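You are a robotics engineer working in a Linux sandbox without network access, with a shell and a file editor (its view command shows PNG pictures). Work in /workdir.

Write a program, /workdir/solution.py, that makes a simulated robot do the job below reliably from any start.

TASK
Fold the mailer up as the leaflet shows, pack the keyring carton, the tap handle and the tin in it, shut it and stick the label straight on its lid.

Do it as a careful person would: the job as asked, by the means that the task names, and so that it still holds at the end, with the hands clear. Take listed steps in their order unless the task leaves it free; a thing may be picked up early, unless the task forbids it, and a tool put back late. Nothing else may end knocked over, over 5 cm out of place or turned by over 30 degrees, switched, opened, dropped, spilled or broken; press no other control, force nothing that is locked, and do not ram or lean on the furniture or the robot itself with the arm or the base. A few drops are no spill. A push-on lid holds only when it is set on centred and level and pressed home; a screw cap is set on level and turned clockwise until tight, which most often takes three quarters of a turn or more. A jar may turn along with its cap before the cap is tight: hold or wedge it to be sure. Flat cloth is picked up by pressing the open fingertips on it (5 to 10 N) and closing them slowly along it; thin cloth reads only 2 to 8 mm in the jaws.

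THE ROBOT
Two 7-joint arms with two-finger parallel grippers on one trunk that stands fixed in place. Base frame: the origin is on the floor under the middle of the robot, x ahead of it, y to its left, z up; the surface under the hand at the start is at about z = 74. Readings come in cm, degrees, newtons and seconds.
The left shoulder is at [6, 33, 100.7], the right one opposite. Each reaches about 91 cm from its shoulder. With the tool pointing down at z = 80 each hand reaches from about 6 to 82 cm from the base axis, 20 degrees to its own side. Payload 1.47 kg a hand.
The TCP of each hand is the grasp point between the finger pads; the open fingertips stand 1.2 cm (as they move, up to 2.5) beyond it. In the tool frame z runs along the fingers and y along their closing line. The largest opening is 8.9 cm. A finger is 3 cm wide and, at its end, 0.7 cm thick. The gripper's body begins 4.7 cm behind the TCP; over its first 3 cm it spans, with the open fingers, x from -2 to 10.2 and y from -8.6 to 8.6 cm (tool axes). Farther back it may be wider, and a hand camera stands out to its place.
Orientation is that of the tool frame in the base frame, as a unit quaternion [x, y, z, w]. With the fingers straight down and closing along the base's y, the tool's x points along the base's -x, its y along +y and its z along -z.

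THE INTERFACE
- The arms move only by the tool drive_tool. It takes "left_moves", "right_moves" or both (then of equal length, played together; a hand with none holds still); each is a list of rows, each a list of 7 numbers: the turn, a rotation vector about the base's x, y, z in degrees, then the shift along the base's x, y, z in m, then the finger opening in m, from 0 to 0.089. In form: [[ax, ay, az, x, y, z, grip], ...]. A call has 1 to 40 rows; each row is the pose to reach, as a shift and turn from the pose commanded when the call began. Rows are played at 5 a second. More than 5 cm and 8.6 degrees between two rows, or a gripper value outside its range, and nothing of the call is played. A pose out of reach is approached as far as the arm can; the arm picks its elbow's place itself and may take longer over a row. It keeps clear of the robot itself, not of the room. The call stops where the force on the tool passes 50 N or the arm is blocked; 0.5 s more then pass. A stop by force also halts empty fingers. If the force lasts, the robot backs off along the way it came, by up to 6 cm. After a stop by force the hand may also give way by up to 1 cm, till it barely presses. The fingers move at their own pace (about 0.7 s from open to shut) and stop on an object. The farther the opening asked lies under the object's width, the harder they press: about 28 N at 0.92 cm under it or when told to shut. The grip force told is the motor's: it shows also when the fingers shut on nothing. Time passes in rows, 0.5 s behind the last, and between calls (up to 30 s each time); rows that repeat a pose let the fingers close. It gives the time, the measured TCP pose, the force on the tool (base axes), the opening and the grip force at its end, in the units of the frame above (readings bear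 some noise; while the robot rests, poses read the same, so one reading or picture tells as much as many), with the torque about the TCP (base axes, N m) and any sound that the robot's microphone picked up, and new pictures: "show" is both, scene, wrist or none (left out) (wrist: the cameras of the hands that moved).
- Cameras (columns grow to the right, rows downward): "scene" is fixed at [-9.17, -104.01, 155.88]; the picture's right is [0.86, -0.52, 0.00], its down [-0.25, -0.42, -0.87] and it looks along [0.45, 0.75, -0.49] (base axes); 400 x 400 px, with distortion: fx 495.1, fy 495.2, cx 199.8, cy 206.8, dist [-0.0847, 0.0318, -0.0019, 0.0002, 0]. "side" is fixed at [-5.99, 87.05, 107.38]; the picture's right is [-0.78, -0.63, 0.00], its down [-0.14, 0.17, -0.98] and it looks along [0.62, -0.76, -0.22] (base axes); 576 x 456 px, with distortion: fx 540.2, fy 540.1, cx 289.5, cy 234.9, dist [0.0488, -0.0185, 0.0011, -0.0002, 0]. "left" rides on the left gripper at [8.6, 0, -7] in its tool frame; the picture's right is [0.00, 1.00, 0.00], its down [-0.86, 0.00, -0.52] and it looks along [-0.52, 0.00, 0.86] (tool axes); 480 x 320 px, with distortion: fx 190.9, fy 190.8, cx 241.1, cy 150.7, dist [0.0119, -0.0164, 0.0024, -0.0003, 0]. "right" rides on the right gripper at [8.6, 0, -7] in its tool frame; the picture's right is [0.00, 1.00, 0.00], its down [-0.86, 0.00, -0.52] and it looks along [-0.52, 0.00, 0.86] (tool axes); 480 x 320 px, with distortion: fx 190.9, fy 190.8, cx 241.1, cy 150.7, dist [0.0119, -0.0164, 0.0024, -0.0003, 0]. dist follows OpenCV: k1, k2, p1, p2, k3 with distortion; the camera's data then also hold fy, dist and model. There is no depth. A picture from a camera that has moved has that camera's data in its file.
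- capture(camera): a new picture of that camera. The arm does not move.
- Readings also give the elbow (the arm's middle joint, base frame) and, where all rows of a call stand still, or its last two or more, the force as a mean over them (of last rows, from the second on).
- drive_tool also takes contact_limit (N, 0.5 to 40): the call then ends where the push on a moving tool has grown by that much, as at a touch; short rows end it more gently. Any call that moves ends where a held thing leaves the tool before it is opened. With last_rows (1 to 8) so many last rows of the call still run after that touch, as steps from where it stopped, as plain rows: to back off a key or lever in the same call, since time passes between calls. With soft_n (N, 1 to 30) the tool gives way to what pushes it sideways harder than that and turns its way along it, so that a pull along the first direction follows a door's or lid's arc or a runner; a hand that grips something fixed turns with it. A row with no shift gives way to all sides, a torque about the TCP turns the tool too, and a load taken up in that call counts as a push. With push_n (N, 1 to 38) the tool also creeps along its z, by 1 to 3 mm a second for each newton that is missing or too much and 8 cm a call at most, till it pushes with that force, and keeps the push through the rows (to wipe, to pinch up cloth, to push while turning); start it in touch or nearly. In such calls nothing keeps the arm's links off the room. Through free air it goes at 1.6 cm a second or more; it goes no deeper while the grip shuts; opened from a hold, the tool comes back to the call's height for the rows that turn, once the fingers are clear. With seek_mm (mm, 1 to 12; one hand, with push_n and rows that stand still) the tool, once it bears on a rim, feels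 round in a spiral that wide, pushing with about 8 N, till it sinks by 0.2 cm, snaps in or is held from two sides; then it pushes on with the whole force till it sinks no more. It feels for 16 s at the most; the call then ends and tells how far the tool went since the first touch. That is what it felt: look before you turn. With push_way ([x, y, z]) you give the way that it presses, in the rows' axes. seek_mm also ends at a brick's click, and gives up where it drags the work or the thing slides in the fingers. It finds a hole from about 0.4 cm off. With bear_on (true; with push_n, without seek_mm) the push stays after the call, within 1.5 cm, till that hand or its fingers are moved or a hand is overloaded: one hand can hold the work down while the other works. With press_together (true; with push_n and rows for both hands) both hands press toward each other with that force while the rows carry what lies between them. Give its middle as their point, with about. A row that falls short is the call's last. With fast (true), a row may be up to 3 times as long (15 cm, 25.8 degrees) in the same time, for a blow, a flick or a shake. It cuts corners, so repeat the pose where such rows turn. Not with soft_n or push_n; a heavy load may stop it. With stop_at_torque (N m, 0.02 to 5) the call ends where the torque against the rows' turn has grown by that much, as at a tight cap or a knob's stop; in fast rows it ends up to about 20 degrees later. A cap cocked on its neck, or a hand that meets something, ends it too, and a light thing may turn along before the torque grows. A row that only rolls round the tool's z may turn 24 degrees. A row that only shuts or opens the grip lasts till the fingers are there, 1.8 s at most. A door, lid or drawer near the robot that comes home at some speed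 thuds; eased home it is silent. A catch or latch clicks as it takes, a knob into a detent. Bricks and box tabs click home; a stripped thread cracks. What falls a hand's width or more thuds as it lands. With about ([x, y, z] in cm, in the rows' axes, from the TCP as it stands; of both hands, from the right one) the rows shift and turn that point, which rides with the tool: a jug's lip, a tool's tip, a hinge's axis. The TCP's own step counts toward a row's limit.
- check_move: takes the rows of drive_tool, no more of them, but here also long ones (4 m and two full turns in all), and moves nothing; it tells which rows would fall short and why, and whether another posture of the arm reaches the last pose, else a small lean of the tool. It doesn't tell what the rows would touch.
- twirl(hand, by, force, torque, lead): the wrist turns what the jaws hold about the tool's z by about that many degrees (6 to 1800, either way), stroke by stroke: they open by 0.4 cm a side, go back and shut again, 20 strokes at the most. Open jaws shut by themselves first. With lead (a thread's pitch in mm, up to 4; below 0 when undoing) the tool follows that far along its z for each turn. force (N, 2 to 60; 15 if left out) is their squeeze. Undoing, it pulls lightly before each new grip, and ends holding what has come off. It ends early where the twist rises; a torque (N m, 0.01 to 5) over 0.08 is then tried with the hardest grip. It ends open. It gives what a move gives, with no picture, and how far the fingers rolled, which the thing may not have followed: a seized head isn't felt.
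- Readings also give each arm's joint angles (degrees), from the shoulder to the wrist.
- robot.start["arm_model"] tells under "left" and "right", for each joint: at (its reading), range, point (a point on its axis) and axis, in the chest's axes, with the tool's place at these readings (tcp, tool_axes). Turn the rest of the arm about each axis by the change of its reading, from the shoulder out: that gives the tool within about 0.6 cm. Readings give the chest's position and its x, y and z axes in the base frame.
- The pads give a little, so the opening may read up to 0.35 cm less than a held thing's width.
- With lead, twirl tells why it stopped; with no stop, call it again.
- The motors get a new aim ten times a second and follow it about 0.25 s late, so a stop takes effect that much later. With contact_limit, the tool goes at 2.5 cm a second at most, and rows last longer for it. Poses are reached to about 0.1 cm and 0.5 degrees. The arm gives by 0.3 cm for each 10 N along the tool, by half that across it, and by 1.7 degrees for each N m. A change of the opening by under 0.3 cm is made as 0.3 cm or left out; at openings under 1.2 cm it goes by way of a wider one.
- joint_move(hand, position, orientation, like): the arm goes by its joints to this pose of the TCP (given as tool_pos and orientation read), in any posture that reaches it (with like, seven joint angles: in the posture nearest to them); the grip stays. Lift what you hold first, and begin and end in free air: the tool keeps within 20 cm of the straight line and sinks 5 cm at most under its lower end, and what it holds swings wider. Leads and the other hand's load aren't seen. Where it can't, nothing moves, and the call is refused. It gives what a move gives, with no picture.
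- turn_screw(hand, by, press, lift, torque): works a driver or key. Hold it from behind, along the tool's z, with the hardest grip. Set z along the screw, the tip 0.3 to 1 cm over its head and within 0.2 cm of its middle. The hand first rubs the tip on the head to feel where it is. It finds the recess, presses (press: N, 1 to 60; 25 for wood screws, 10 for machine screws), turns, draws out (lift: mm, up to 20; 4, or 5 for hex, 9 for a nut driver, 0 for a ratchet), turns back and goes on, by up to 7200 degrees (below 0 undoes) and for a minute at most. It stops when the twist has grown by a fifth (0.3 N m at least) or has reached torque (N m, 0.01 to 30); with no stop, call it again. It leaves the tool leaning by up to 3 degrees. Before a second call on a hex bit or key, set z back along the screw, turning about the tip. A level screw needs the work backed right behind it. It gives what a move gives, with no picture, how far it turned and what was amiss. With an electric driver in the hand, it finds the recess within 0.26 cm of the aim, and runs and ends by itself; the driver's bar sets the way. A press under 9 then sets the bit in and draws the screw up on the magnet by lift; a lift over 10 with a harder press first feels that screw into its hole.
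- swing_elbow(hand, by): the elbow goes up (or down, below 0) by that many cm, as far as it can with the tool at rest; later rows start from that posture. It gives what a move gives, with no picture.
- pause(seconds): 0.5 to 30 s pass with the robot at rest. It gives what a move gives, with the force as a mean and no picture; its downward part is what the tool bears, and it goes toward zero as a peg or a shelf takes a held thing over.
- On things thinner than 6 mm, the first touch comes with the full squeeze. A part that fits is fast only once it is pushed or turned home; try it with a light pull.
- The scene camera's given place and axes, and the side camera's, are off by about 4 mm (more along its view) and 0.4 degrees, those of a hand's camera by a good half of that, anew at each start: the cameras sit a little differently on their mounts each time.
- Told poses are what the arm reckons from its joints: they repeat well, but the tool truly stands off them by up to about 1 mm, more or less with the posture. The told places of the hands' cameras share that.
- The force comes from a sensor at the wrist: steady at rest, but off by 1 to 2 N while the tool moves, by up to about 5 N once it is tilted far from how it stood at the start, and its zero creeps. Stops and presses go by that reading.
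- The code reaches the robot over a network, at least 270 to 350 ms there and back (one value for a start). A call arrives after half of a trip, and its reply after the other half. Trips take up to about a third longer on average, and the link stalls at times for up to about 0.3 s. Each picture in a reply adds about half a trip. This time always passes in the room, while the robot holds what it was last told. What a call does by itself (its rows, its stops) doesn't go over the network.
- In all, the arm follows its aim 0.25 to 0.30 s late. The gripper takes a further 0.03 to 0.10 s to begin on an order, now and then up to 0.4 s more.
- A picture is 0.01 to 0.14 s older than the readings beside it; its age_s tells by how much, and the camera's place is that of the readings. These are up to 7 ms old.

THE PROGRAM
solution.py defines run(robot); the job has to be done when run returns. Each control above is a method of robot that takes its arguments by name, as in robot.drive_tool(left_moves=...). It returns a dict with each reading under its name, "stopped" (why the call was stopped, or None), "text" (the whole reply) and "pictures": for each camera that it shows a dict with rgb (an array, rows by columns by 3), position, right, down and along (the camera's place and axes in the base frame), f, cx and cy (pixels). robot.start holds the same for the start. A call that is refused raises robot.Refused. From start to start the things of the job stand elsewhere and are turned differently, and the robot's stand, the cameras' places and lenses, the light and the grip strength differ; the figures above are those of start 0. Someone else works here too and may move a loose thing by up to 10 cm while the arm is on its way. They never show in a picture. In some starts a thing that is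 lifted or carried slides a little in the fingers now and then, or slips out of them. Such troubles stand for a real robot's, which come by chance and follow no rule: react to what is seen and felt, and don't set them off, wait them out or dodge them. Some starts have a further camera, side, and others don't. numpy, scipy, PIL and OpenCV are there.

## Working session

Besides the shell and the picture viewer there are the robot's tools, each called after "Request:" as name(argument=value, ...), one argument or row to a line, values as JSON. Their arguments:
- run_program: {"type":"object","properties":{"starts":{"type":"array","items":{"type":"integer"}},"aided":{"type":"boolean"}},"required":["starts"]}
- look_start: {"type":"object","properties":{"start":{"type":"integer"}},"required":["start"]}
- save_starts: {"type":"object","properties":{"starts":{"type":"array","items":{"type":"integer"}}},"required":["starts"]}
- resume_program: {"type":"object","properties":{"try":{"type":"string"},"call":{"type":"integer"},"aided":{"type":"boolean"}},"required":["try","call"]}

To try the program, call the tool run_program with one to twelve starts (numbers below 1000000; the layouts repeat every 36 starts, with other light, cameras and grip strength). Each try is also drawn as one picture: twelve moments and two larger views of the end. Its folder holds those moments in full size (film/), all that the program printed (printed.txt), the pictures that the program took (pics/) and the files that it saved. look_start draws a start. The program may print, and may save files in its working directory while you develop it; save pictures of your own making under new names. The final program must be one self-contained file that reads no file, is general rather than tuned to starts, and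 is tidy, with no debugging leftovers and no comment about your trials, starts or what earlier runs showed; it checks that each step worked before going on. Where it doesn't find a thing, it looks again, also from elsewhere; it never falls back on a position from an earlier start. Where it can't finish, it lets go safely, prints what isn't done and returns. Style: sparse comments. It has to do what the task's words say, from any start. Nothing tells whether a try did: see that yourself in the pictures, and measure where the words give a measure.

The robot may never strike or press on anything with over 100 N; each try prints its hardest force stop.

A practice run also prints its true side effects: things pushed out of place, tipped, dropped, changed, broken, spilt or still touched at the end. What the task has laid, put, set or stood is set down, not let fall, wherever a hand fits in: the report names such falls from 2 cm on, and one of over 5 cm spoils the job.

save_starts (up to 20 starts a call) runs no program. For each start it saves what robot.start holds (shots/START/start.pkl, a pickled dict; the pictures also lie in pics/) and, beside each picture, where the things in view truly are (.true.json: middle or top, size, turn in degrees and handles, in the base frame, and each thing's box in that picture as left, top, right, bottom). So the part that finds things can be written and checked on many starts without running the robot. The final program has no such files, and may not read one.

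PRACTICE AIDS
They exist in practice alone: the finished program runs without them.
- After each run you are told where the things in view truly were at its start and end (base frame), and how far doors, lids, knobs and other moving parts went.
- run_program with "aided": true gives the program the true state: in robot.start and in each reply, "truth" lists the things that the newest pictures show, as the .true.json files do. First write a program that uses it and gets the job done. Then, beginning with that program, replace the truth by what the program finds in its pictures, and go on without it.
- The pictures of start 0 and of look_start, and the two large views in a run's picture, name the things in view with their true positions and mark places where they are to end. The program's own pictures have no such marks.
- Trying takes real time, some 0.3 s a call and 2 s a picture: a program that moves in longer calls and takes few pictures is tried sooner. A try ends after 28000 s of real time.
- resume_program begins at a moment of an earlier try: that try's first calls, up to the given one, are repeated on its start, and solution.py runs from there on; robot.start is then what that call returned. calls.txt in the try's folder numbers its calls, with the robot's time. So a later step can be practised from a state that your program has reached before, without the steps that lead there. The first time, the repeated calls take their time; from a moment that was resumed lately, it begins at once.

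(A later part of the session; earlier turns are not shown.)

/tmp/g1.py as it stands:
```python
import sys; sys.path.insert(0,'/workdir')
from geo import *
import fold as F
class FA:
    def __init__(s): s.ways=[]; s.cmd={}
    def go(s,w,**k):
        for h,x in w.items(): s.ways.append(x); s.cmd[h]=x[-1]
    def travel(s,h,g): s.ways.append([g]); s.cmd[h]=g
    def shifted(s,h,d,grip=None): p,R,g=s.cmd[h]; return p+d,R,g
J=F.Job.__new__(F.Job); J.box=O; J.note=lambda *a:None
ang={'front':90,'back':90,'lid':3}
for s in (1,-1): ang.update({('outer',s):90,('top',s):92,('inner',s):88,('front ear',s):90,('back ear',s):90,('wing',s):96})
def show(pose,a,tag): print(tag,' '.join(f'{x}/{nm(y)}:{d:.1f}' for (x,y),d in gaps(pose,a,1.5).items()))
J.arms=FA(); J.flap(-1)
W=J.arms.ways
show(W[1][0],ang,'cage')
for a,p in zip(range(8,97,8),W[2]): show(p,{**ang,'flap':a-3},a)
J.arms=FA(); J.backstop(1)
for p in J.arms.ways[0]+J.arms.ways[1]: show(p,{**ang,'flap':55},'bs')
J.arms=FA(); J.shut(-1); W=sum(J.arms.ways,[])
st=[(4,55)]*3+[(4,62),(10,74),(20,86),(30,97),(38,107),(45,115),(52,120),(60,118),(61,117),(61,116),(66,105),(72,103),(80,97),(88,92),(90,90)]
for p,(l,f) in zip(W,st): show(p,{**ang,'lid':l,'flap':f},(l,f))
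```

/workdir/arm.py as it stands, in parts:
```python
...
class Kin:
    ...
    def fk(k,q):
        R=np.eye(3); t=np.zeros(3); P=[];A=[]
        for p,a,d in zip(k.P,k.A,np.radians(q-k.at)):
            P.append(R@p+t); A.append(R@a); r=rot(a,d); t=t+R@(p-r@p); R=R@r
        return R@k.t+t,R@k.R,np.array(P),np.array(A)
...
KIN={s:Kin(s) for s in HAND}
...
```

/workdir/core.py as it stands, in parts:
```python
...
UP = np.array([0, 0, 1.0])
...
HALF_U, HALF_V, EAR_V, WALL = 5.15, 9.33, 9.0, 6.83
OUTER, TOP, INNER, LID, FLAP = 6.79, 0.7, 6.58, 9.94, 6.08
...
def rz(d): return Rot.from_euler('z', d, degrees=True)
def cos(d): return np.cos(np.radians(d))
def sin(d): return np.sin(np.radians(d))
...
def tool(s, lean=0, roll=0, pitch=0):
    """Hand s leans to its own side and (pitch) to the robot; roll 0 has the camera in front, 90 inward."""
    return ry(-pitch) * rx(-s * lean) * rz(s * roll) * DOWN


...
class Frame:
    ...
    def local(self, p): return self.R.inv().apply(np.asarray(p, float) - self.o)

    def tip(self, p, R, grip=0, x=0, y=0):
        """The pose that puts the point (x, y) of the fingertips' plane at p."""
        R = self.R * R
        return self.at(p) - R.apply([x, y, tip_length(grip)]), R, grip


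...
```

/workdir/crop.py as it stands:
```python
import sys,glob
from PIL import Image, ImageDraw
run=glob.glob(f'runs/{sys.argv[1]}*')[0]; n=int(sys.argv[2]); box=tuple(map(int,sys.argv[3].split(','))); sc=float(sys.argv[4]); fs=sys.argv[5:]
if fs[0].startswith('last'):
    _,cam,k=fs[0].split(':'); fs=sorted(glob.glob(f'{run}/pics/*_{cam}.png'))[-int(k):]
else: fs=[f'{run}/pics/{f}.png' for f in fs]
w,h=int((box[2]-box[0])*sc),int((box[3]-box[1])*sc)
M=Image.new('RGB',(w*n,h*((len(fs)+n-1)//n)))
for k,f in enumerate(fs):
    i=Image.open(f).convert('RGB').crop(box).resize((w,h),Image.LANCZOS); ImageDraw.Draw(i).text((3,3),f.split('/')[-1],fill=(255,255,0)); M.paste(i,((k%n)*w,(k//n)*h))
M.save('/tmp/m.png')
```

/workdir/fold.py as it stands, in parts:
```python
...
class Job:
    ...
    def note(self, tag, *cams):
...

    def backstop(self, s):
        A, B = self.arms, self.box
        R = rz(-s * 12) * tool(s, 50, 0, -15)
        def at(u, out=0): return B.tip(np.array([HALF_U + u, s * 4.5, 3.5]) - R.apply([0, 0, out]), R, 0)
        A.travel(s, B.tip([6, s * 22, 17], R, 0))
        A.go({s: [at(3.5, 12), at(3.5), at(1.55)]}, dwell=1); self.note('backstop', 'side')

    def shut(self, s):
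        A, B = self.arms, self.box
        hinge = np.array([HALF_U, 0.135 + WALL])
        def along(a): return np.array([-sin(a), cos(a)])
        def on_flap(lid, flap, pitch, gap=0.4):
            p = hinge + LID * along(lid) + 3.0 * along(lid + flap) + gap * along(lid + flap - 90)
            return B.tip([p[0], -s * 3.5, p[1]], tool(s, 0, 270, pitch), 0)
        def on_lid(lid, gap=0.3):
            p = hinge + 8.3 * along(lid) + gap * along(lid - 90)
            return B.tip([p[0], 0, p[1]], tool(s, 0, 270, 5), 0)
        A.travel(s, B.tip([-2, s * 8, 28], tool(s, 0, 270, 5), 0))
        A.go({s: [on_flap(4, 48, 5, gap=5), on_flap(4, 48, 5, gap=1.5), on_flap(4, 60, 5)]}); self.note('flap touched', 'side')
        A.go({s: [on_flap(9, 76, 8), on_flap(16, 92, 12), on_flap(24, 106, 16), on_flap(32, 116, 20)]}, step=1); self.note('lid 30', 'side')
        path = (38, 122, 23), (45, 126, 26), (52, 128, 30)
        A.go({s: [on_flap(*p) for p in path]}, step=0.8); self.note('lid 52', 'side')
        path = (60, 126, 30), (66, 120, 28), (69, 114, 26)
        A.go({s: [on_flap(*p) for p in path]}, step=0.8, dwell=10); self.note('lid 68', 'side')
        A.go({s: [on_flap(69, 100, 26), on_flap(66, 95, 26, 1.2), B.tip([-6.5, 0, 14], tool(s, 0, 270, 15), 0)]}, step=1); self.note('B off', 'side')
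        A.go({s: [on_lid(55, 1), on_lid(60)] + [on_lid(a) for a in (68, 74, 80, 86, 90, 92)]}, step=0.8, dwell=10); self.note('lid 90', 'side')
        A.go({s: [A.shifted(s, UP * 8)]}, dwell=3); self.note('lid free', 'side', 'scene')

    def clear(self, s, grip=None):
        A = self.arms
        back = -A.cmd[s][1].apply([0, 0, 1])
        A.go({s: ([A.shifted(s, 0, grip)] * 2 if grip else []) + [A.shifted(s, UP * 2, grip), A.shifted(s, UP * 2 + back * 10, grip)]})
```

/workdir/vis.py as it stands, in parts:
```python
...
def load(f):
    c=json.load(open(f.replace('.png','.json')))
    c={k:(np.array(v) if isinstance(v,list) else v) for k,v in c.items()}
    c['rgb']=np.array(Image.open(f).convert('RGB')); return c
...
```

```bash
cd /workdir && python3 crop.py 040 3 270,170,460,340 2.7 last:side:8; ls runs/040_start0; python3 - <<'E'
import json,sys
sys.path.insert(0,'/workdir')
from arm import *
np.set_printoptions(precision=2,suppress=True)
B=Frame((43.4,-0.45),-10)
for l in open('runs/040_start0/joints.jsonl'):
    d=json.loads(l)
    if '-1' in d['rows']:
        r=np.array(d['rows']['-1'][-1]); R=Rot.from_quat(r[3:7]); p,Ra,_,_=KIN[-1].fk(np.array(d['q']['-1']))
        print(d['t'],B.local(r[:3]+R.apply([0,0,2.45])),B.local(p+Ra@[0,0,2.45]),d['q']['-1'])
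E
```

```text
calls.txt
film
film.png
joints.jsonl
pics
printed.txt
solution.py
467.1 [-2.07 -8.07 28.  ] [-2.04 -8.11 27.98] [-24.9, -26.5, 52.4, 119.6, 18.7, 73.6, 120.2]
469.2 [ 1.84  3.44 18.56] [ 1.85  3.44 18.55] [-14.8, 23.0, 66.6, 106.4, -28.4, 64.2, 162.0]
472.3 [-2.14  3.43 13.06] [-2.53  3.72 13.52] [13.9, 7.8, 39.3, 124.7, -33.2, 44.3, 175.1]
474.8 [-3.18  3.43 10.08] [-3.76  3.67 10.32] [120.0, 17.6, -65.6, 132.4, -22.3, 29.7, 175.1]
479.2 [-4.47  3.42  7.51] [-5.05  3.58  7.61] [119.4, 22.3, -64.0, 133.7, -8.6, 26.3, 165.6]
482.5 [-6.59 -0.08 14.  ] [-6.55 -0.13 14.  ] [153.2, 15.2, -101.9, 134.2, 2.5, 41.7, 149.9]
489.8 [-3.25 -0.07  6.98] [-3.14 -0.01  7.38] [105.6, 20.3, -61.3, 128.2, 21.6, 40.6, 129.6]
492.2 [-3.25 -0.07 14.98] [-3.23 -0.12 14.96] [119.0, 8.3, -75.0, 124.2, 5.3, 50.8, 141.1]
```

View /tmp/m.png

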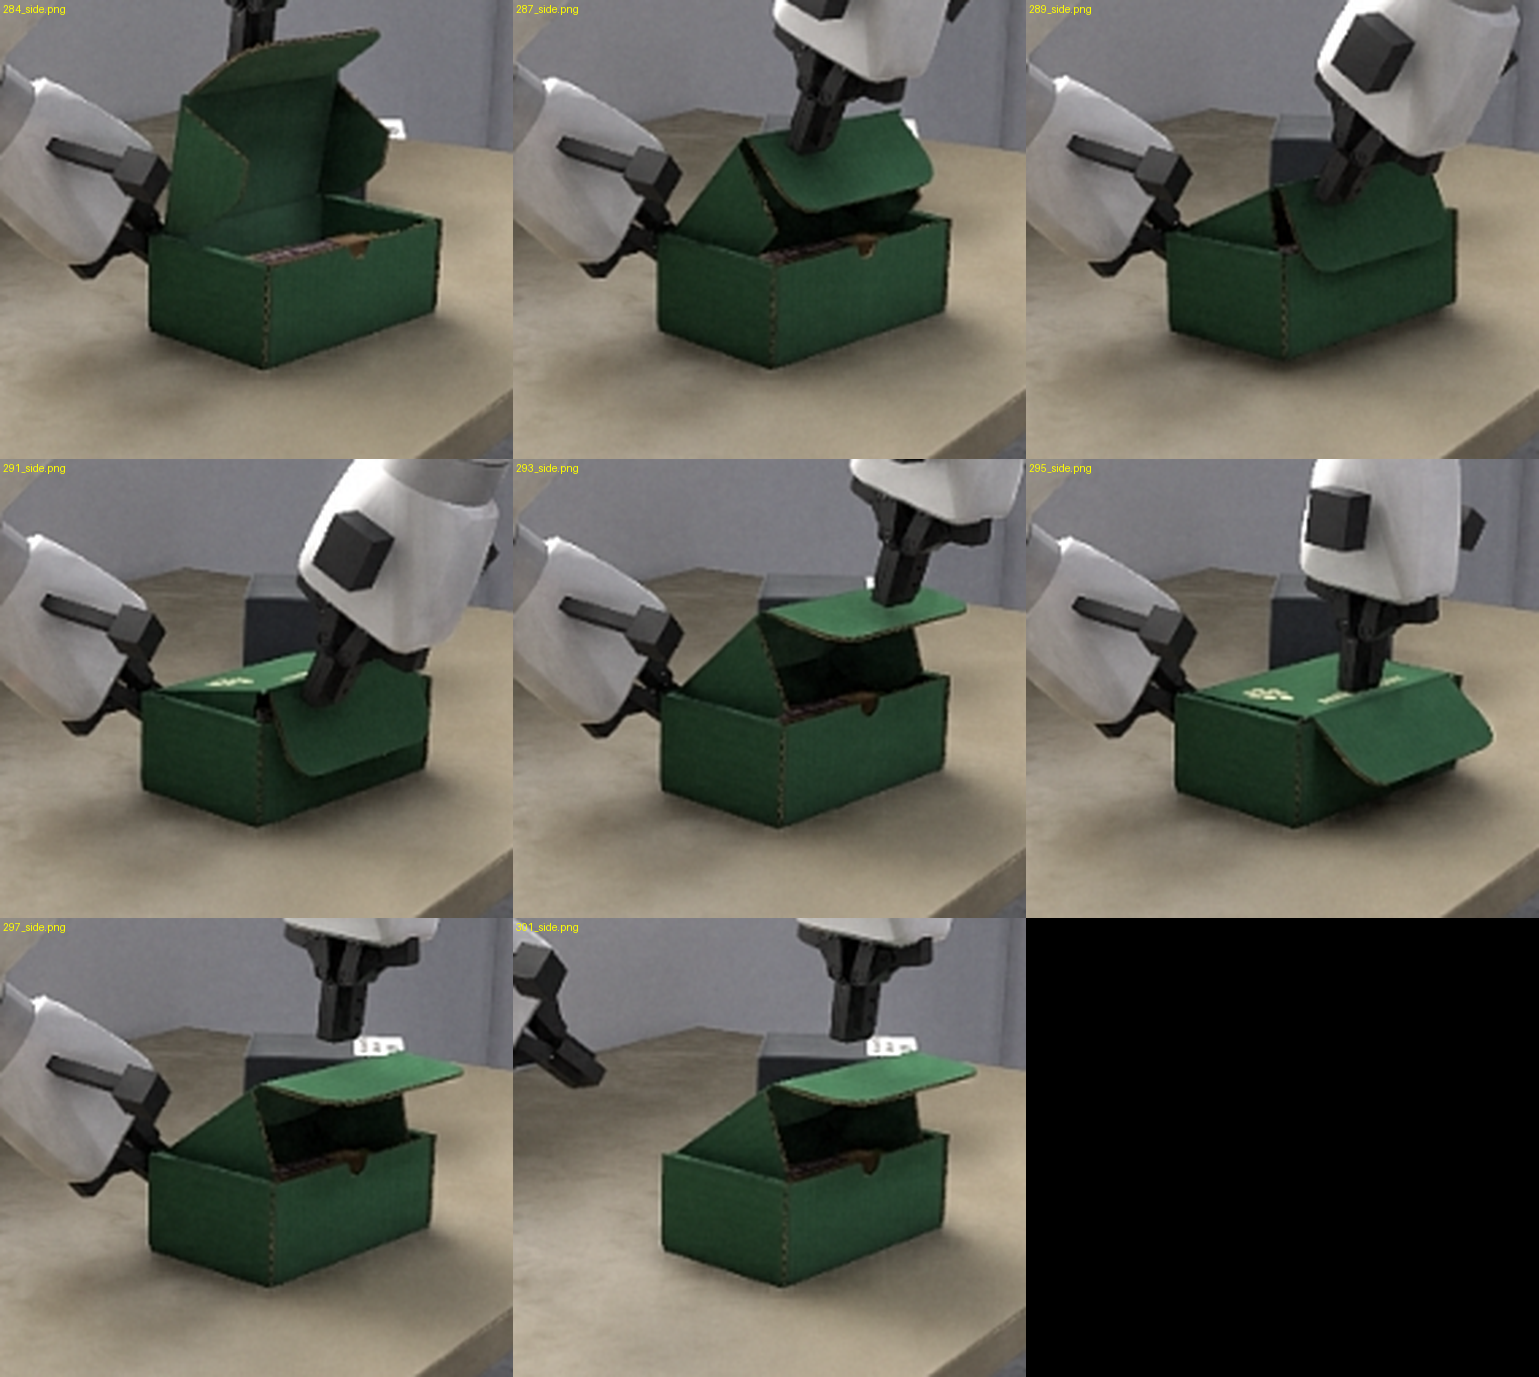

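```bash
cd /workdir && python3 - <<'E'
s=open('fold.py').read()
a=s.index("    def backstop(self, s):"); b=s.index("    def clear(self")
s=s[:a]+'''    def backstop(self, s):
        A, B = self.arms, self.box
        R = rz(-s * 14) * tool(s, 50, 0, -18)
        def at(u, out=0): return B.tip(np.array([HALF_U + u, s * 3, 4.2]) - R.apply([0, 0, out]), R, 0)
        A.travel(s, B.tip([7, s * 21, 17], R, 0))
        A.go({s: [at(3.5, 12), at(3.5), at(1.4)]}, dwell=1); self.note('backstop', 'side')

    def shut(self, s):
        A, B = self.arms, self.box
        hinge = np.array([HALF_U, 0.135 + WALL])
        def along(a): return np.array([-sin(a), cos(a)])
        def on_flap(lid, flap, up=0, pitch=4, lap=1.7):
            p = hinge + LID * along(lid) + FLAP * along(lid + flap) + 0.14 * along(lid + flap - 90) - lap * along(max(lid + flap, 90 + pitch))
            return B.tip([p[0], -s * 2.6, p[1] + up], tool(s, 12, 0, pitch), 0, x=-1.5)
        def on_lid(lid, gap=0.3):
            p = hinge + 8.3 * along(lid) + gap * along(lid - 90)
            return B.tip([p[0], 0, p[1]], tool(s, 0, 0, 5), 0)
        A.travel(s, B.tip([-3, s * 8, 28], tool(s, 12, 0, 4), 0))
        A.go({s: [on_flap(7, 44, 4), on_flap(7, 44, 1), on_flap(8, 50)]}); self.note('flap touched', 'side')
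        A.go({s: [on_flap(10, 62), on_flap(13, 76), on_flap(17, 92), on_flap(24, 108), on_flap(32, 120)]}, step=1); self.note('lid 30', 'side')
        A.go({s: [on_flap(*p) for p in ((38, 126), (45, 130), (50, 131))]}, step=0.8); self.note('lid 52', 'side')
        A.go({s: [on_flap(*p) for p in ((56, 131), (62, 128), (66, 124))]}, step=0.8, dwell=10); self.note('lid 62', 'side')
        A.go({s: [on_flap(62, 115), on_flap(61, 100), on_flap(60, 90), B.tip([-8, 0, 15], tool(s, 0, 0, 5), 0)]}, step=1); self.note('B off', 'side')
        A.go({s: [on_lid(50, 1), on_lid(55)] + [on_lid(a) for a in (62, 68, 74, 80, 86, 90, 92)]}, step=0.8, dwell=10); self.note('lid 90', 'side')
        A.go({s: [A.shifted(s, UP * 8)]}, dwell=3); self.note('lid free', 'side', 'scene')

'''+s[b:]
open('fold.py','w').write(s)
E
sed -i 's/^J.arms=FA(); J.shut.*/sys.exit()/' /tmp/g1.py; python3 /tmp/g1.py | tail -1
```

```text
bs pad/back:0.0 pad/lid:0.9 link/back:1.4 link/lid:1.5 link/outer+1:1.5 body/lid:0.8 body/wing+1:0.9 cam/wing+1:1.3
```

Request:
resume_program(
  try="runs/038_start0",
  call=228,
  aided=true,
)

```text
start 0: the program ran to its end; ended at 522 s after 24 calls; force stops 0; side effects: none; picture: runs/041_start0/film.png
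truly, at the start (base frame, cm): mailer middle [41.9, -0.4, 74.1], turned -100.0 degrees; keyring carton middle [64.9, 17.5, 74.8], turned 1.0 degrees; mailer inside top [42.3, -0.4, 74.3], turned -100.0 degrees; tap handle middle [52.5, 32.3, 74.9], turned 118.0 degrees; tin middle [35.6, 27.1, 74.9], turned 21.0 degrees; label middle [54.5, -34.6, 81.6], turned -61.0 degrees; mailer right outer wall middle [39.7, -12.9, 74.1], turned to -0.0 degrees (shut 90.0, open 0.0); mailer left inner wall middle [45.3, 19.5, 74.1], turned to -0.0 degrees (shut 90.0, open 0.0); mailer right front ear middle [31.7, -10.0, 74.1], turned to -0.0 degrees (shut 90.0, open 0.0); mailer right wall top middle [39.0, -16.6, 74.1], turned to -0.0 degrees (shut 90.0, open 0.0); mailer right inner wall middle [38.4, -20.2, 74.1], turned to -0.0 degrees (shut 90.0, open 0.0); mailer left wall top middle [44.7, 15.9, 74.1], turned to -0.0 degrees (shut 90.0, open 0.0); mailer right back ear middle [48.2, -12.9, 74.1], turned to 0.0 degrees (shut 90.0, open 0.0); mailer front wall middle [33.5, 1.1, 74.1], turned to 0.0 degrees (shut 90.0, open 0.0); mailer back wall middle [50.3, -1.8, 74.1], turned to -0.0 degrees (shut 90.0, open 0.0); mailer left outer wall middle [44.1, 12.2, 74.1], turned to -0.0 degrees (shut 90.0, open 0.0)
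truly, at the end (base frame, cm): mailer middle [42.2, -0.5, 74.1], turned -94.0 degrees; keyring carton middle [42.5, -0.5, 75.1], turned 176.0 degrees; tap handle middle [45.2, -1.8, 78.7], turned 89.0 degrees; label middle [54.5, -34.6, 81.6], turned -61.0 degrees; mailer tuck flap middle [38.2, -0.2, 87.6], turned to 68.7 degrees (shut 90.0, open 0.0); mailer lid middle [44.3, -0.7, 84.8], turned to 40.6 degrees (shut 90.0, open 0.0); mailer left lid wing middle [43.0, 7.4, 83.2], turned to 95.0 degrees (shut 90.0, open 0.0); mailer right lid wing middle [41.8, -8.5, 83.2], turned to 96.5 degrees (shut 90.0, open 0.0); mailer left wall top middle [42.9, 8.4, 80.9], turned to 91.3 degrees (shut 90.0, open 0.0); mailer front wall middle [37.1, -0.2, 77.5], turned to 90.3 degrees (shut 90.0, open 0.0); mailer right wall top middle [41.5, -9.5, 80.9], turned to 92.2 degrees (shut 90.0, open 0.0); mailer back wall middle [47.4, -0.9, 77.6], turned to 89.2 degrees (shut 90.0, open 0.0); mailer left inner wall middle [42.9, 8.1, 77.6], turned to 88.1 degrees (shut 90.0, open 0.0); mailer left front ear middle [40.1, 8.7, 77.4], turned to 89.5 degrees (shut 90.0, open 0.0); mailer right inner wall middle [41.6, -9.2, 77.6], turned to 87.2 degrees (shut 90.0, open 0.0); mailer left outer wall middle [42.9, 8.8, 77.6], turned to 89.6 degrees (shut 90.0, open 0.0)
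truly, parts that move: mailer right outer wall turns from 90 (shut) to 0 (open) degrees: -0 at the start, -0 to 89.6 on the way, 89.6 at the end; mailer left inner wall turns from 90 (shut) to 0 (open) degrees: -0 at the start, -0 to 88.1 on the way, 88.1 at the end; mailer right front ear turns from 90 (shut) to 0 (open) degrees: -0 at the start, -0 to -0 on the way, -0 at the end; mailer right wall top turns from 90 (shut) to 0 (open) degrees: -0 at the start, -0 to 93 on the way, 92.2 at the end; mailer right inner wall turns from 90 (shut) to 0 (open) degrees: -0 at the start, -0 to 87.2 on the way, 87.2 at the end; mailer left wall top turns from 90 (shut) to 0 (open) degrees: -0 at the start, -0 to 92.1 on the way, 91.3 at the end; mailer right back ear turns from 90 (shut) to 0 (open) degrees: 0 at the start, 0 to 0 on the way, 0 at the end; mailer front wall turns from 90 (shut) to 0 (open) degrees: 0 at the start, 0 to 90.3 on the way, 90.3 at the end
464 backstop L-0,-0,-1 R0,-0,0 BW=90 FW=90 LFE=90 LIW=87 LLW=95 LOW=90 LWT=92 L=7 RLW=97 RWT=93 TF=43 @43.1,-0.5,-10,t0
473 flap touched L-0,-0,-0 R-1,1,2 RIW=86 TF=53 
477 lid 30 L2,-0,1 R-4,0,5 L=24 TF=115 @43.4,-0.5,-11,t0
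479 lid 52 L8,-2,-0 R-10,1,5 L=46 @43.6,-0.5,-10,t1
483 lid 62 L7,-1,-1 R-6,-2,10 L=56 @43.7,-0.6,-9,t0
487 B off L-0,0,-1 R0,-0,0 L=30 TF=68 @43.3,-0.6,-8,t0
495 lid 90 L14,2,-0 R-15,-3,4 BW=88 L=75 TF=115 @44.1,-0.6,-2,t4
498 lid free L-0,-0,-1 R-0,-0,0 L=41 TF=69 @42.2,-0.5,-4,t0
500 end L-1,-1,-1 R-0,-0,0
```

```bash
cd /workdir && python3 crop.py 041 3 270,170,460,340 2.7 last:side:8; tail -26 runs/041_start0/calls.txt | tr '\n' ';'
```

```text
227 446.8 s capture;228 449.8 s drive_tool;229 459.1 s drive_tool;230 460.8 s drive_tool;231 463.6 s drive_tool;232 463.9 s capture;233 471.3 s drive_tool;234 473.1 s drive_tool;235 473.4 s capture;236 476.7 s drive_tool;237 477.0 s capture;238 479.0 s drive_tool;239 479.3 s capture;240 483.3 s drive_tool;241 483.6 s capture;242 487.0 s drive_tool;243 487.4 s capture;244 495.2 s drive_tool;245 495.5 s capture;246 497.5 s drive_tool;247 497.8 s capture;248 498.3 s capture;249 500.1 s drive_tool;250 520.9 s pause;251 521.2 s capture;252 521.7 s capture;
```

View /tmp/m.png

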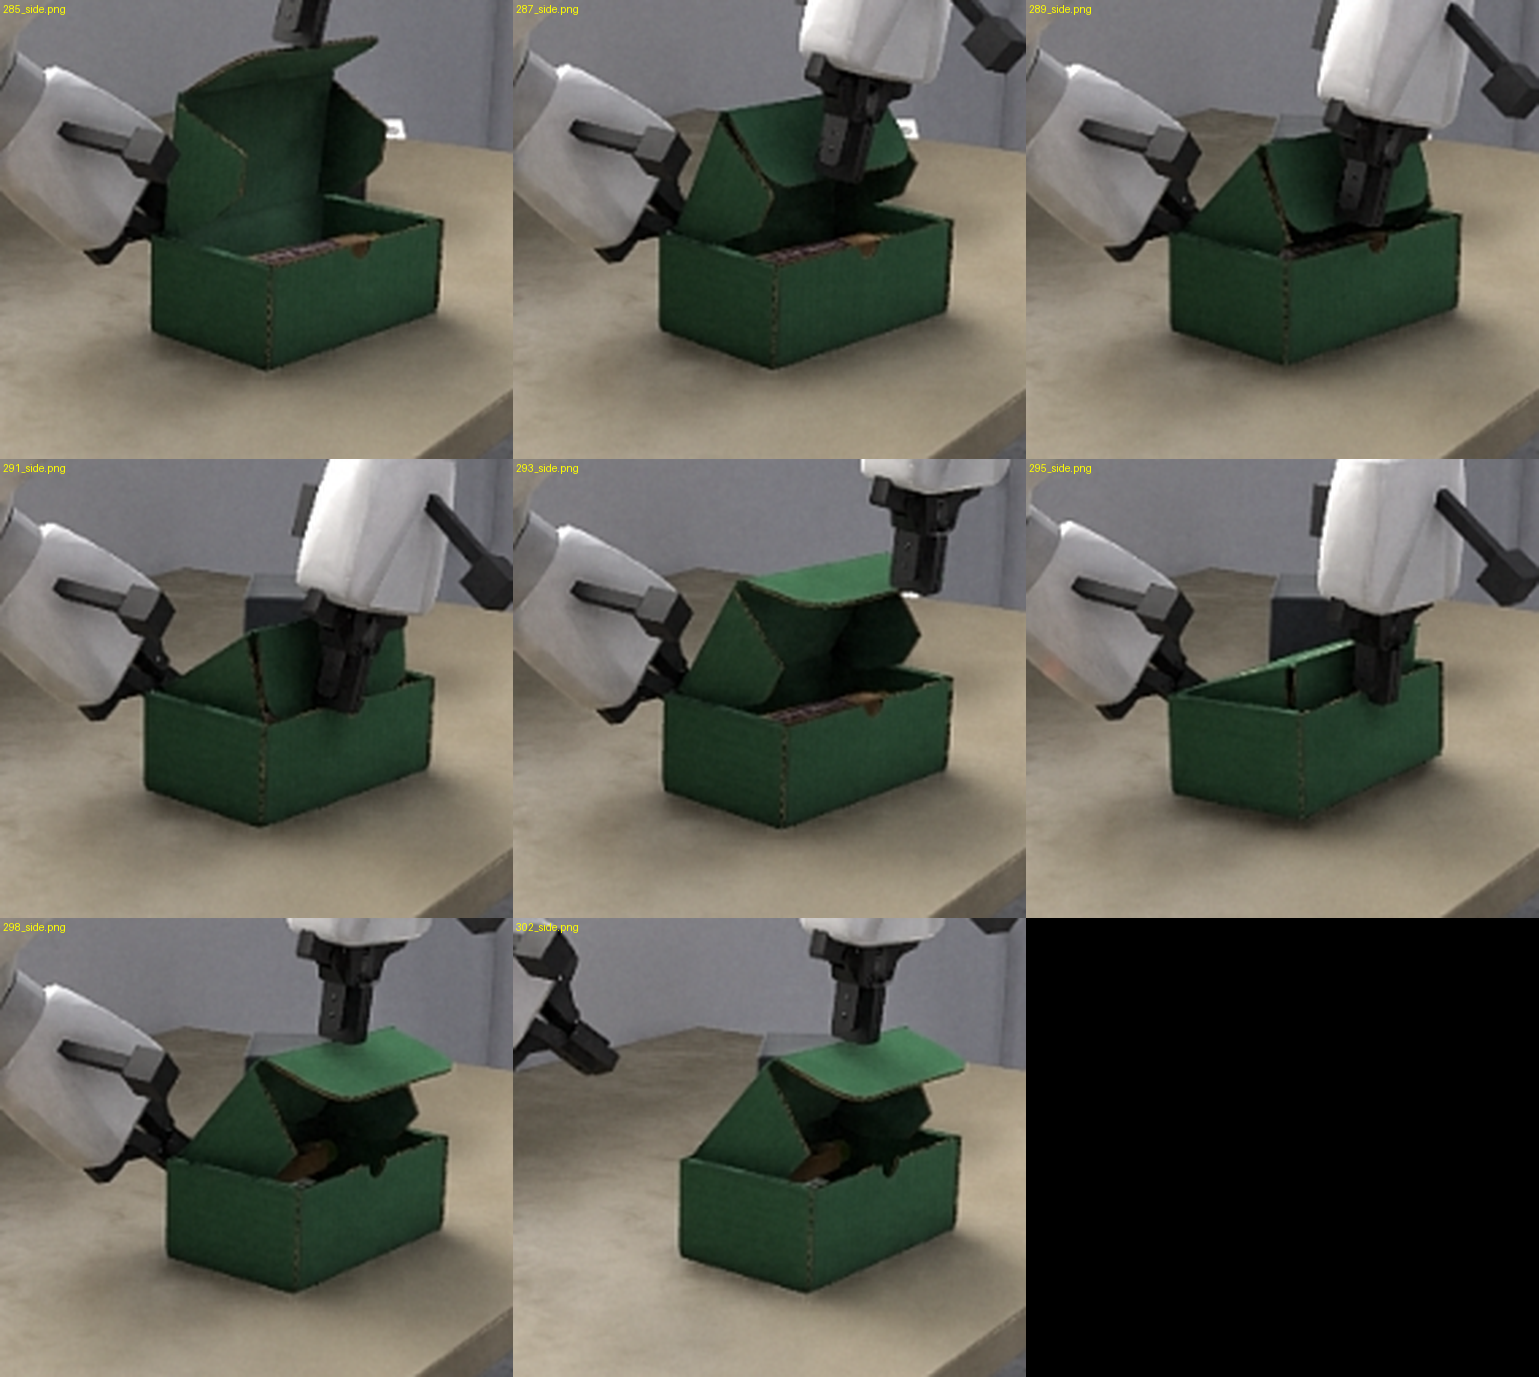

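```bash
cd /workdir && cat > solution.py <<'E'
import sys; sys.path.insert(0,'/workdir')
from fold import *
def run(robot):
    J=Job(robot); A=J.arms; B=J.box; s=-1
    hinge = np.array([HALF_U, 0.135 + WALL])
    def along(a): return np.array([-sin(a), cos(a)])
    R=rz(-14)*tool(1,55,0,-18)
    def on_lid(lid, gap=0.5,r=6.5):
        p = hinge + r * along(lid) + gap * along(lid - 90)
        return B.tip([p[0], 5.5, p[1]], R, 0,x=1.5)
    A.go({1:[A.shifted(1,B.R.apply([1,0.5,0])),A.shifted(1,B.R.apply([0.5,2,5])),on_lid(56,2)]}); J.note('over','side')
    A.go({1:[on_lid(56),on_lid(60),on_lid(64)]},step=0.8); J.note('lid 64','side')
    A.go({-1:[A.shifted(-1,B.R.apply([-1,0,0.5])),A.shifted(-1,B.R.apply([-2,-1,2])),A.shifted(-1,B.R.apply([-5,-8,7]))]},step=1.5); J.note('B off','side')
    A.go({1:[on_lid(a) for a in (70,76,82,88,92,95)]},step=0.8,dwell=5); J.note('lid 90','side')
    A.go({1:[A.shifted(1,UP*4)]},dwell=5); J.note('free','side')
    robot.pause(seconds=20); J.note('end','side','scene')
E
```

```text
(no output)
```

Request:
resume_program(
  try="runs/041_start0",
  call=240,
  aided=true,
)

```text
start 0: the program ran to its end; ended at 519 s after 13 calls; force stops 0; side effects: none; picture: runs/042_start0/film.png
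truly, at the start (base frame, cm): mailer middle [41.9, -0.4, 74.1], turned -100.0 degrees; keyring carton middle [64.9, 17.5, 74.8], turned 1.0 degrees; mailer inside top [42.3, -0.4, 74.3], turned -100.0 degrees; tap handle middle [52.5, 32.3, 74.9], turned 118.0 degrees; tin middle [35.6, 27.1, 74.9], turned 21.0 degrees; label middle [54.5, -34.6, 81.6], turned -61.0 degrees; mailer right outer wall middle [39.7, -12.9, 74.1], turned to -0.0 degrees (shut 90.0, open 0.0); mailer left inner wall middle [45.3, 19.5, 74.1], turned to -0.0 degrees (shut 90.0, open 0.0); mailer right front ear middle [31.7, -10.0, 74.1], turned to -0.0 degrees (shut 90.0, open 0.0); mailer right wall top middle [39.0, -16.6, 74.1], turned to -0.0 degrees (shut 90.0, open 0.0); mailer right inner wall middle [38.4, -20.2, 74.1], turned to -0.0 degrees (shut 90.0, open 0.0); mailer left wall top middle [44.7, 15.9, 74.1], turned to -0.0 degrees (shut 90.0, open 0.0); mailer right back ear middle [48.2, -12.9, 74.1], turned to 0.0 degrees (shut 90.0, open 0.0); mailer front wall middle [33.5, 1.1, 74.1], turned to 0.0 degrees (shut 90.0, open 0.0); mailer back wall middle [50.3, -1.8, 74.1], turned to -0.0 degrees (shut 90.0, open 0.0); mailer left outer wall middle [44.1, 12.2, 74.1], turned to -0.0 degrees (shut 90.0, open 0.0)
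truly, at the end (base frame, cm): mailer middle [43.8, -0.4, 74.1], turned -98.0 degrees; tap handle middle [42.8, -1.1, 78.7], turned 79.0 degrees; label middle [54.5, -34.6, 81.6], turned -61.0 degrees; mailer left wall top middle [45.1, 8.5, 80.9], turned to 91.4 degrees (shut 90.0, open 0.0); mailer left lid wing middle [45.1, 7.4, 78.2], turned to 95.0 degrees (shut 90.0, open 0.0); mailer lid middle [43.8, -0.4, 80.7], turned to 91.5 degrees (shut 90.0, open 0.0); mailer left inner wall middle [45.0, 8.1, 77.6], turned to 88.0 degrees (shut 90.0, open 0.0); mailer left outer wall middle [45.2, 8.8, 77.6], turned to 89.6 degrees (shut 90.0, open 0.0); mailer left front ear middle [42.2, 8.9, 77.4], turned to 89.5 degrees (shut 90.0, open 0.0); mailer back wall middle [48.8, -1.2, 77.6], turned to 91.1 degrees (shut 90.0, open 0.0); mailer tuck flap middle [38.9, 0.3, 77.4], turned to 88.1 degrees (shut 90.0, open 0.0); mailer front wall middle [38.6, 0.3, 77.5], turned to 89.2 degrees (shut 90.0, open 0.0); mailer right wall top middle [42.5, -9.4, 80.9], turned to 92.3 degrees (shut 90.0, open 0.0); mailer right lid wing middle [42.8, -8.3, 78.2], turned to 96.5 degrees (shut 90.0, open 0.0); mailer right inner wall middle [42.5, -9.0, 77.6], turned to 87.1 degrees (shut 90.0, open 0.0); mailer right outer wall middle [42.4, -9.7, 77.6], turned to 89.6 degrees (shut 90.0, open 0.0)
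truly, parts that move: mailer right outer wall turns from 90 (shut) to 0 (open) degrees: -0 at the start, -0 to 89.6 on the way, 89.6 at the end; mailer left inner wall turns from 90 (shut) to 0 (open) degrees: -0 at the start, -0 to 88 on the way, 88 at the end; mailer right front ear turns from 90 (shut) to 0 (open) degrees: -0 at the start, -0 to -0 on the way, -0 at the end; mailer right wall top turns from 90 (shut) to 0 (open) degrees: -0 at the start, -0 to 93 on the way, 92.3 at the end; mailer right inner wall turns from 90 (shut) to 0 (open) degrees: -0 at the start, -0 to 87.1 on the way, 87.1 at the end; mailer left wall top turns from 90 (shut) to 0 (open) degrees: -0 at the start, -0 to 92.1 on the way, 91.4 at the end; mailer right back ear turns from 90 (shut) to 0 (open) degrees: 0 at the start, 0 to 0 on the way, 0 at the end; mailer front wall turns from 90 (shut) to 0 (open) degrees: 0 at the start, 0 to 90 on the way, 89.2 at the end
485 over L-0,-0,-0 R-1,-1,8 BW=90 FW=90 LFE=90 LIW=88 LLW=95 LOW=90 LWT=92 L=52 RLW=97 RWT=93 TF=115 @44.0,-0.6,-10,t0
487 lid 64 L3,-0,3 R-2,-0,8 L=63 
491 B off L1,-0,2 R0,-0,0 TF=106 @44.0,-0.6,-9,t0
494 lid 90 L-3,3,26 R0,-0,-0 L=92 TF=88 @43.9,-0.5,-9,t0
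497 free L-0,-0,-0 R0,-0,0  @43.8,-0.4,-8,t0
497 end L-0,-0,-0 R0,-0,0
```

```bash
cd /workdir; tail -3 runs/042_start0/calls.txt; grep -l label runs/*/solution.py; ls; cat shots/0/pics/*scene.true.json | python3 -c "
import json,sys
d=json.load(sys.stdin); d=d if isinstance(d,list) else d.get('things',d)
print([t for t in d if t['name']=='label'])"
```

```text
251 518.1 s pause
252 518.4 s capture
253 518.9 s capture
runs/013_start0/solution.py
runs/013_start1/solution.py
runs/013_start22/solution.py
runs/013_start25/solution.py
runs/014_start0/solution.py
runs/014_start25/solution.py
runs/014_start36/solution.py
runs/014_start61/solution.py
runs/014_start72/solution.py
runs/014_start97/solution.py
__pycache__
arm.py
blank_avg.png
core.py
crop.py
dev.py
fold.py
geo.py
model.py
mont.py
pics
poses.pkl
runs
shots
solution.py
start0
summ.py
vis.py
[{'name': 'label', 'centre': [54.5, -34.6, 81.6], 'size': [8.9, 4.4, 0.0], 'yaw': -61.0, 'tilt': 0, 'foot_top_z': [81.5, 81.6], 'box': [260, 281, 301, 303]}]
```

```bash
cd /workdir && cat runs/014_start0/solution.py; for r in runs/014_*; do echo $r; cut -c1-170 $r/printed.txt | head -14; done; ls runs/014_start0/pics runs/014_start36/pics | grep png | tr '\n' ' '
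```

```text
import sys; sys.path.insert(0,'/workdir')
from dev import *
def lab(b,tag):
    t=truth(b.last).get('label'); f=b.force('right')
    print(f"{b.last['clock']:.0f}",tag,np.round(f,1).tolist(),b.last['right_opening'],t and (t['centre'],t['yaw'],t['tilt'],t['foot_top_z']),[l for l in notes(b.last) if 'sound' in l or 'hear' in l])
def label(b,k):
    T=truth(b.last)['label']; F=Frame(T['centre'],T['yaw']+90); F.o[2]=81.55
    R=axes([np.cos(np.radians(2)),0,-np.sin(np.radians(2))],[0,0,1])
    v=[0,3.6,0][k]
    p,Rw,g=tipw(F,(-7,v,1.5),R,2)
    b.go(right=(None,None,2),left=([45,0,100],None,None))
    b.last=b.r.joint_move(hand='right',position=(p+[0,0,4]).tolist(),orientation=Rw.as_quat().tolist()); b.sync('right')
    b.go(right=[tipw(F,(-6,v,0),R,2),tipw(F,(-1.2,v,0),R,2)],show='wrist'); lab(b,'at')
    if k==0:
        b.go(right=(None,None,0),hold=3); lab(b,'shut')
        for d in (0.15,0.3,0.5,0.8,1.5,3):
            b.go(right=tipw(F,(-1.2-d,v,0),R,0),step=0.3,hold=1); lab(b,f'pull {d}')
        b.go(right=tipw(F,(-6,v,2),R,0),step=0.5,hold=1,show='wrist'); lab(b,'away')
    if k==1:
        b.go(right=(None,None,0),hold=3); lab(b,'shut')
        for d in (0.15,0.3,0.6,1,1.5,2.5):
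            b.go(right=tipw(F,(-1.2,v-d*d/8,d),R,0),step=0.3,hold=1,show='wrist' if d in(0.6,2.5) else None); lab(b,f'lift {d}')
        b.go(right=tipw(F,(-5,v-2,4),R,0),step=0.5,hold=1,show='wrist'); lab(b,'away')
    if k==2:
        for v in (0,-4.6):
            b.go(right=[tipw(F,(-4,v,0),R,2),tipw(F,(-1.2,v,0),R,2)])
            for d in (-1.1,-1.3,-1.6,1.1,1.3,1.6):
                b.go(right=tipw(F,(-1.2,v,d),R,2),step=0.5,hold=1,show='wrist' if abs(d)>1.5 else None); lab(b,f'v{v} probe {d}')
            b.go(right=[tipw(F,(-1.2,v,0),R,2),tipw(F,(-4,v,0),R,2)])
def hold(b,h,F,uv,R,d,g=8.9):
    b.go(**{h:[tipw(F,(*uv,0.8),R,g),tipw(F,(*uv,0.27-d),R,g)]},hold=1)
def lift(b,F,edge,out,R,g,at,L,amax,N,n,dz):
    edge=np.array(edge,float); out=np.array(out,float); p=edge+out*0.5
    b.go(right=tipw(F,(*p[:2],0.6),R,g,at))
    b.go(right=tipw(F,(*p[:2],-0.5),R,g,at),step=0.12,contact_limit=2)
    p0=b.pos('right')+[0,0,dz]; way=F.R.apply(-out)
    b.go(right=(p0,None,None),hold=6,push_n=N,push_way=way.tolist()); brief(b,'edge')
    p0=b.pos('right')+way*0.015*N
    rows=[(p0+way*L*(1-np.cos(a))+[0,0,L*np.sin(a)],None,None) for a in np.radians(np.linspace(0,amax,n+1)[1:])]
    b.go(right=rows,step=5,push_n=N,push_way=way.tolist(),show='wrist'); brief(b,'lifted')
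    b.go(right=(b.pos('right')-way*(1.5+L*(1-np.cos(np.radians(amax)))),None,None),hold=1); brief(b,'let go')
def lifts(b,F,k):
    RL=rz(180)*DOWN
    b.go(left=[(None,rz(90)*DOWN,None),tipw(F,(2.5,0,8),ry(12)*RL,8.9)],right=[tipw(F,(-15,-20,20),DOWN),tipw(F,(-15,-3,8),DOWN)])
    hold(b,'left',F,(2.5 if k==2 else 1.5,0),ry(12)*RL,0.7); brief(b,'held')
    if k==0: lift(b,F,(-12,-3,0),(-1,0,0),DOWN,0,(-1.5,0),6.85,35,10,4,-0.03)
    if k==1: lift(b,F,(-12,-3,0),(-1,0,0),DOWN,0,(-1.5,0),6.85,35,10,10,-0.03)
    if k==2: lift(b,F,(-12,-3,0),(-1,0,0),ry(-10)*rz(-90)*DOWN,6,(0,-3),6.85,35,10,4,-0.1)
    F=tframe(b.last); RL=rx(-15)*rz(180)*DOWN
    b.go(left=[(b.pos('left')+[0,0,3],None,None),tipw(F,(0,-5,6),RL,6)],right=[(b.pos('right')+[0,0,8],None,None),tipw(F,(0,-28,10),rz(-90)*DOWN)])
    hold(b,'left',F,(0,-5),RL,0.7,6); brief(b,'held')
    if k==0: lift(b,F,(2.6,-23.4,0),(0,-1,0),rz(-90)*DOWN,0,(1.5,0),14,25,8,4,-0.03)
    if k==1: lift(b,F,(2.6,-23.4,0),(0,-1,0),rz(-90)*DOWN,0,(1.5,0),14,25,8,10,-0.03)
    if k==2: lift(b,F,(2.6,-23.4,0),(0,-1,0),rx(10)*DOWN,6,(0,-3),14,25,8,4,-0.1)
def run(robot):
    b=Bot(robot); F=tframe(robot.start); t0=time.time()
    if F.o[0]<45: k=ticket('l1'); print('label',k); label(b,k)
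    else: k=ticket('f1'); print('lift',k); lifts(b,F,k)
    print('real',round(t0%10000),round(time.time()%10000))
runs/014_start0
label 0
10 at [0.3, 0.1, 0.2] 1.96 ([54.5, -34.6, 81.6], -61.0, 0, [81.5, 81.6]) []
12 shut [0.5, 0.1, 0.3] 0.08 ([54.5, -34.6, 81.6], -61.0, 0, [81.5, 81.6]) []
14 pull 0.15 [1.9, 1.8, 0.4] 0.08 ([54.5, -34.6, 81.6], -61.0, 0, [81.5, 81.6]) []
15 pull 0.3 [5.9, 3.7, 0.3] 0.08 ([54.5, -34.6, 81.6], -61.0, 0, [81.5, 81.6]) []
  off right 0.52 0.2 [11.1, 36.6, -38.4, 150.7, 131.0, 105.3, 103.5] []
16 pull 0.5 [8.1, 4.2, 0.2] 0.08 ([54.5, -34.6, 81.6], -61.0, 0, [81.5, 81.6]) []
18 pull 0.8 [10.1, 5.4, 0.4] 0.08 ([53.8, -35.0, 81.6], -61.0, 0, [81.5, 81.6]) []
19 pull 1.5 [10.5, 5.1, 0.3] 0.08 ([53.3, -35.4, 81.6], -61.0, 0, [81.5, 81.6]) []
21 pull 3 [9.7, 5.3, 0.4] 0.08 ([51.9, -36.1, 81.6], -61.0, 0, [81.5, 81.6]) []
  off right 0.62 1.2 [10.0, 33.1, -47.1, 155.8, 120.3, 107.2, 102.1] []
24 away [4.5, 2.4, -12.8] 0.08 ([50.0, -37.2, 82.8], -61.0, 6, [82.5, 83.1]) []
real 3394 3429
runs/014_start25
lift 2
  off left 1.01 0.5 [47.6, 59.7, -21.8, 62.7, 28.0, 71.1, 29.9] []
8 held L-2,1,13 R0,-0,-0  @54.4,-7.0,7,t0
15 edge L0,1,2 R-3,-1,4  @55.0,-6.8,8,t0
17 lifted L-0,0,2 R0,-0,-0  @55.5,-6.8,9,t0
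18 let go L-1,-0,2 R0,-1,-0  @55.5,-6.8,9,t0
24 held L1,2,5 R0,0,-0  @55.7,-7.9,9,t0
31 edge L0,0,3 R1,-1,2  @55.7,-8.0,9,t0
33 lifted L0,0,3 R0,1,1  @55.7,-8.0,9,t0
34 let go L0,0,3 R0,1,1  @55.7,-8.0,9,t0
real 3417 3462
runs/014_start36
label 1
10 at [0.2, -0.5, -0.2] 2.0 ([54.5, -34.6, 81.6], -61.0, 0, [81.5, 81.6]) []
12 shut [0.9, 0.3, -0.1] 0.07 ([54.5, -34.6, 81.6], -61.0, 0, [81.5, 81.6]) []
13 lift 0.15 [-0.2, 1.8, -4.0] 0.07 ([54.5, -34.6, 81.6], -61.0, 0, [81.5, 81.6]) []
14 lift 0.3 [0.8, 2.5, -4.6] 0.07 ([54.6, -34.6, 81.7], -61.0, 1, [81.6, 81.8]) []
16 lift 0.6 [2.9, 2.1, -10.7] 0.05 ([54.7, -34.6, 81.9], -61.0, 2, [81.8, 82.0]) []
18 lift 1 [5.4, 3.2, -12.9] 0.07 ([54.9, -34.6, 82.2], -61.0, 3, [82.0, 82.4]) []
19 lift 1.5 [0.6, 0.0, -0.3] 0.05 ([54.8, -34.8, 82.6], -61.0, 9, [82.0, 83.2]) []
21 lift 2.5 [0.2, -0.4, -0.3] 0.05 ([55.0, -35.3, 83.5], -60.0, 9, [82.9, 84.1]) []
24 away [0.7, 0.0, -0.4] 0.05 ([52.3, -38.2, 85.0], -61.0, 9, [84.4, 85.6]) []
real 3395 3426
runs/014_start61
lift 1
  off left 0.99 0.6 [50.7, 58.2, -24.9, 66.5, 30.7, 70.1, 28.8] []
8 held L-5,4,16 R0,-0,-0  @54.3,-7.0,7,t0
14 edge L1,0,2 R-5,-2,6  @55.0,-6.8,8,t0
16 lifted L0,0,2 R-0,0,0  @56.1,-6.7,9,t0
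18 let go L-1,-0,2 R0,-0,0  @56.1,-6.7,9,t0
24 held L0,1,3 R0,0,0  @56.4,-7.8,9,t0
30 edge L-0,0,3 R-1,-1,2  @56.4,-7.8,9,t0
33 lifted L0,-0,2 R-1,-0,0  @56.4,-7.8,9,t0
34 let go L0,-0,3 R-0,0,0  @56.4,-7.8,9,t0
real 3394 3442
runs/014_start72
label 2
  off left 2.63 4.4 [62.5, 4.2, -27.2, 108.1, 5.5, 66.1, -144.7] []
  off right 2.7 4.0 [24.7, -3.9, 2.7, 115.3, 3.5, 67.3, -151.8] []
Traceback (most recent call last):
  File "solution.py", line 57, in run
    if F.o[0]<45: k=ticket('l1'); print('label',k); label(b,k)
                                                    ~~~~~^^^^^
  File "solution.py", line 12, in label
    b.last=b.r.joint_move(hand='right',position=(p+[0,0,4]).tolist(),orientation=Rw.as_quat().tolist()); b.sync('right')
           ~~~~~~~~~~~~~~^^^^^^^^^^^^^^^^^^^^^^^^^^^^^^^^^^^^^^^^^^^^^^^^^^^^^^^^^^^^^^^^^^^^^^^^^^^^^^
runs/014_start97
lift 0
  off left 1.01 0.7 [40.2, 55.3, -6.9, 67.6, 14.6, 66.3, 36.1] []
8 held L-3,3,15 R-0,-0,0  @54.4,-7.0,7,t0
14 edge L1,0,2 R-3,-2,2  @55.3,-6.8,8,t0
16 lifted L0,0,2 R-0,0,0  @55.8,-6.7,9,t0
17 let go L0,0,2 R0,0,0  @55.8,-6.7,9,t0
23 held L-0,2,4 R0,-0,0  @56.0,-7.8,10,t0
29 edge L-1,0,3 R0,-1,0  @56.0,-7.8,10,t0
30 lifted L-1,0,3 R-0,-0,-0  @56.0,-7.8,10,t0
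32 let go L-1,0,3 R-0,-0,0  @56.0,-7.8,10,t0
real 3393 3437
000_left.png 000_right.png 000_scene.png 000_side.png 004_right.png 014_right.png 000_left.png 000_right.png 000_scene.png 000_side.png 004_right.png 009_right.png 013_right.png 014_right.png 
```

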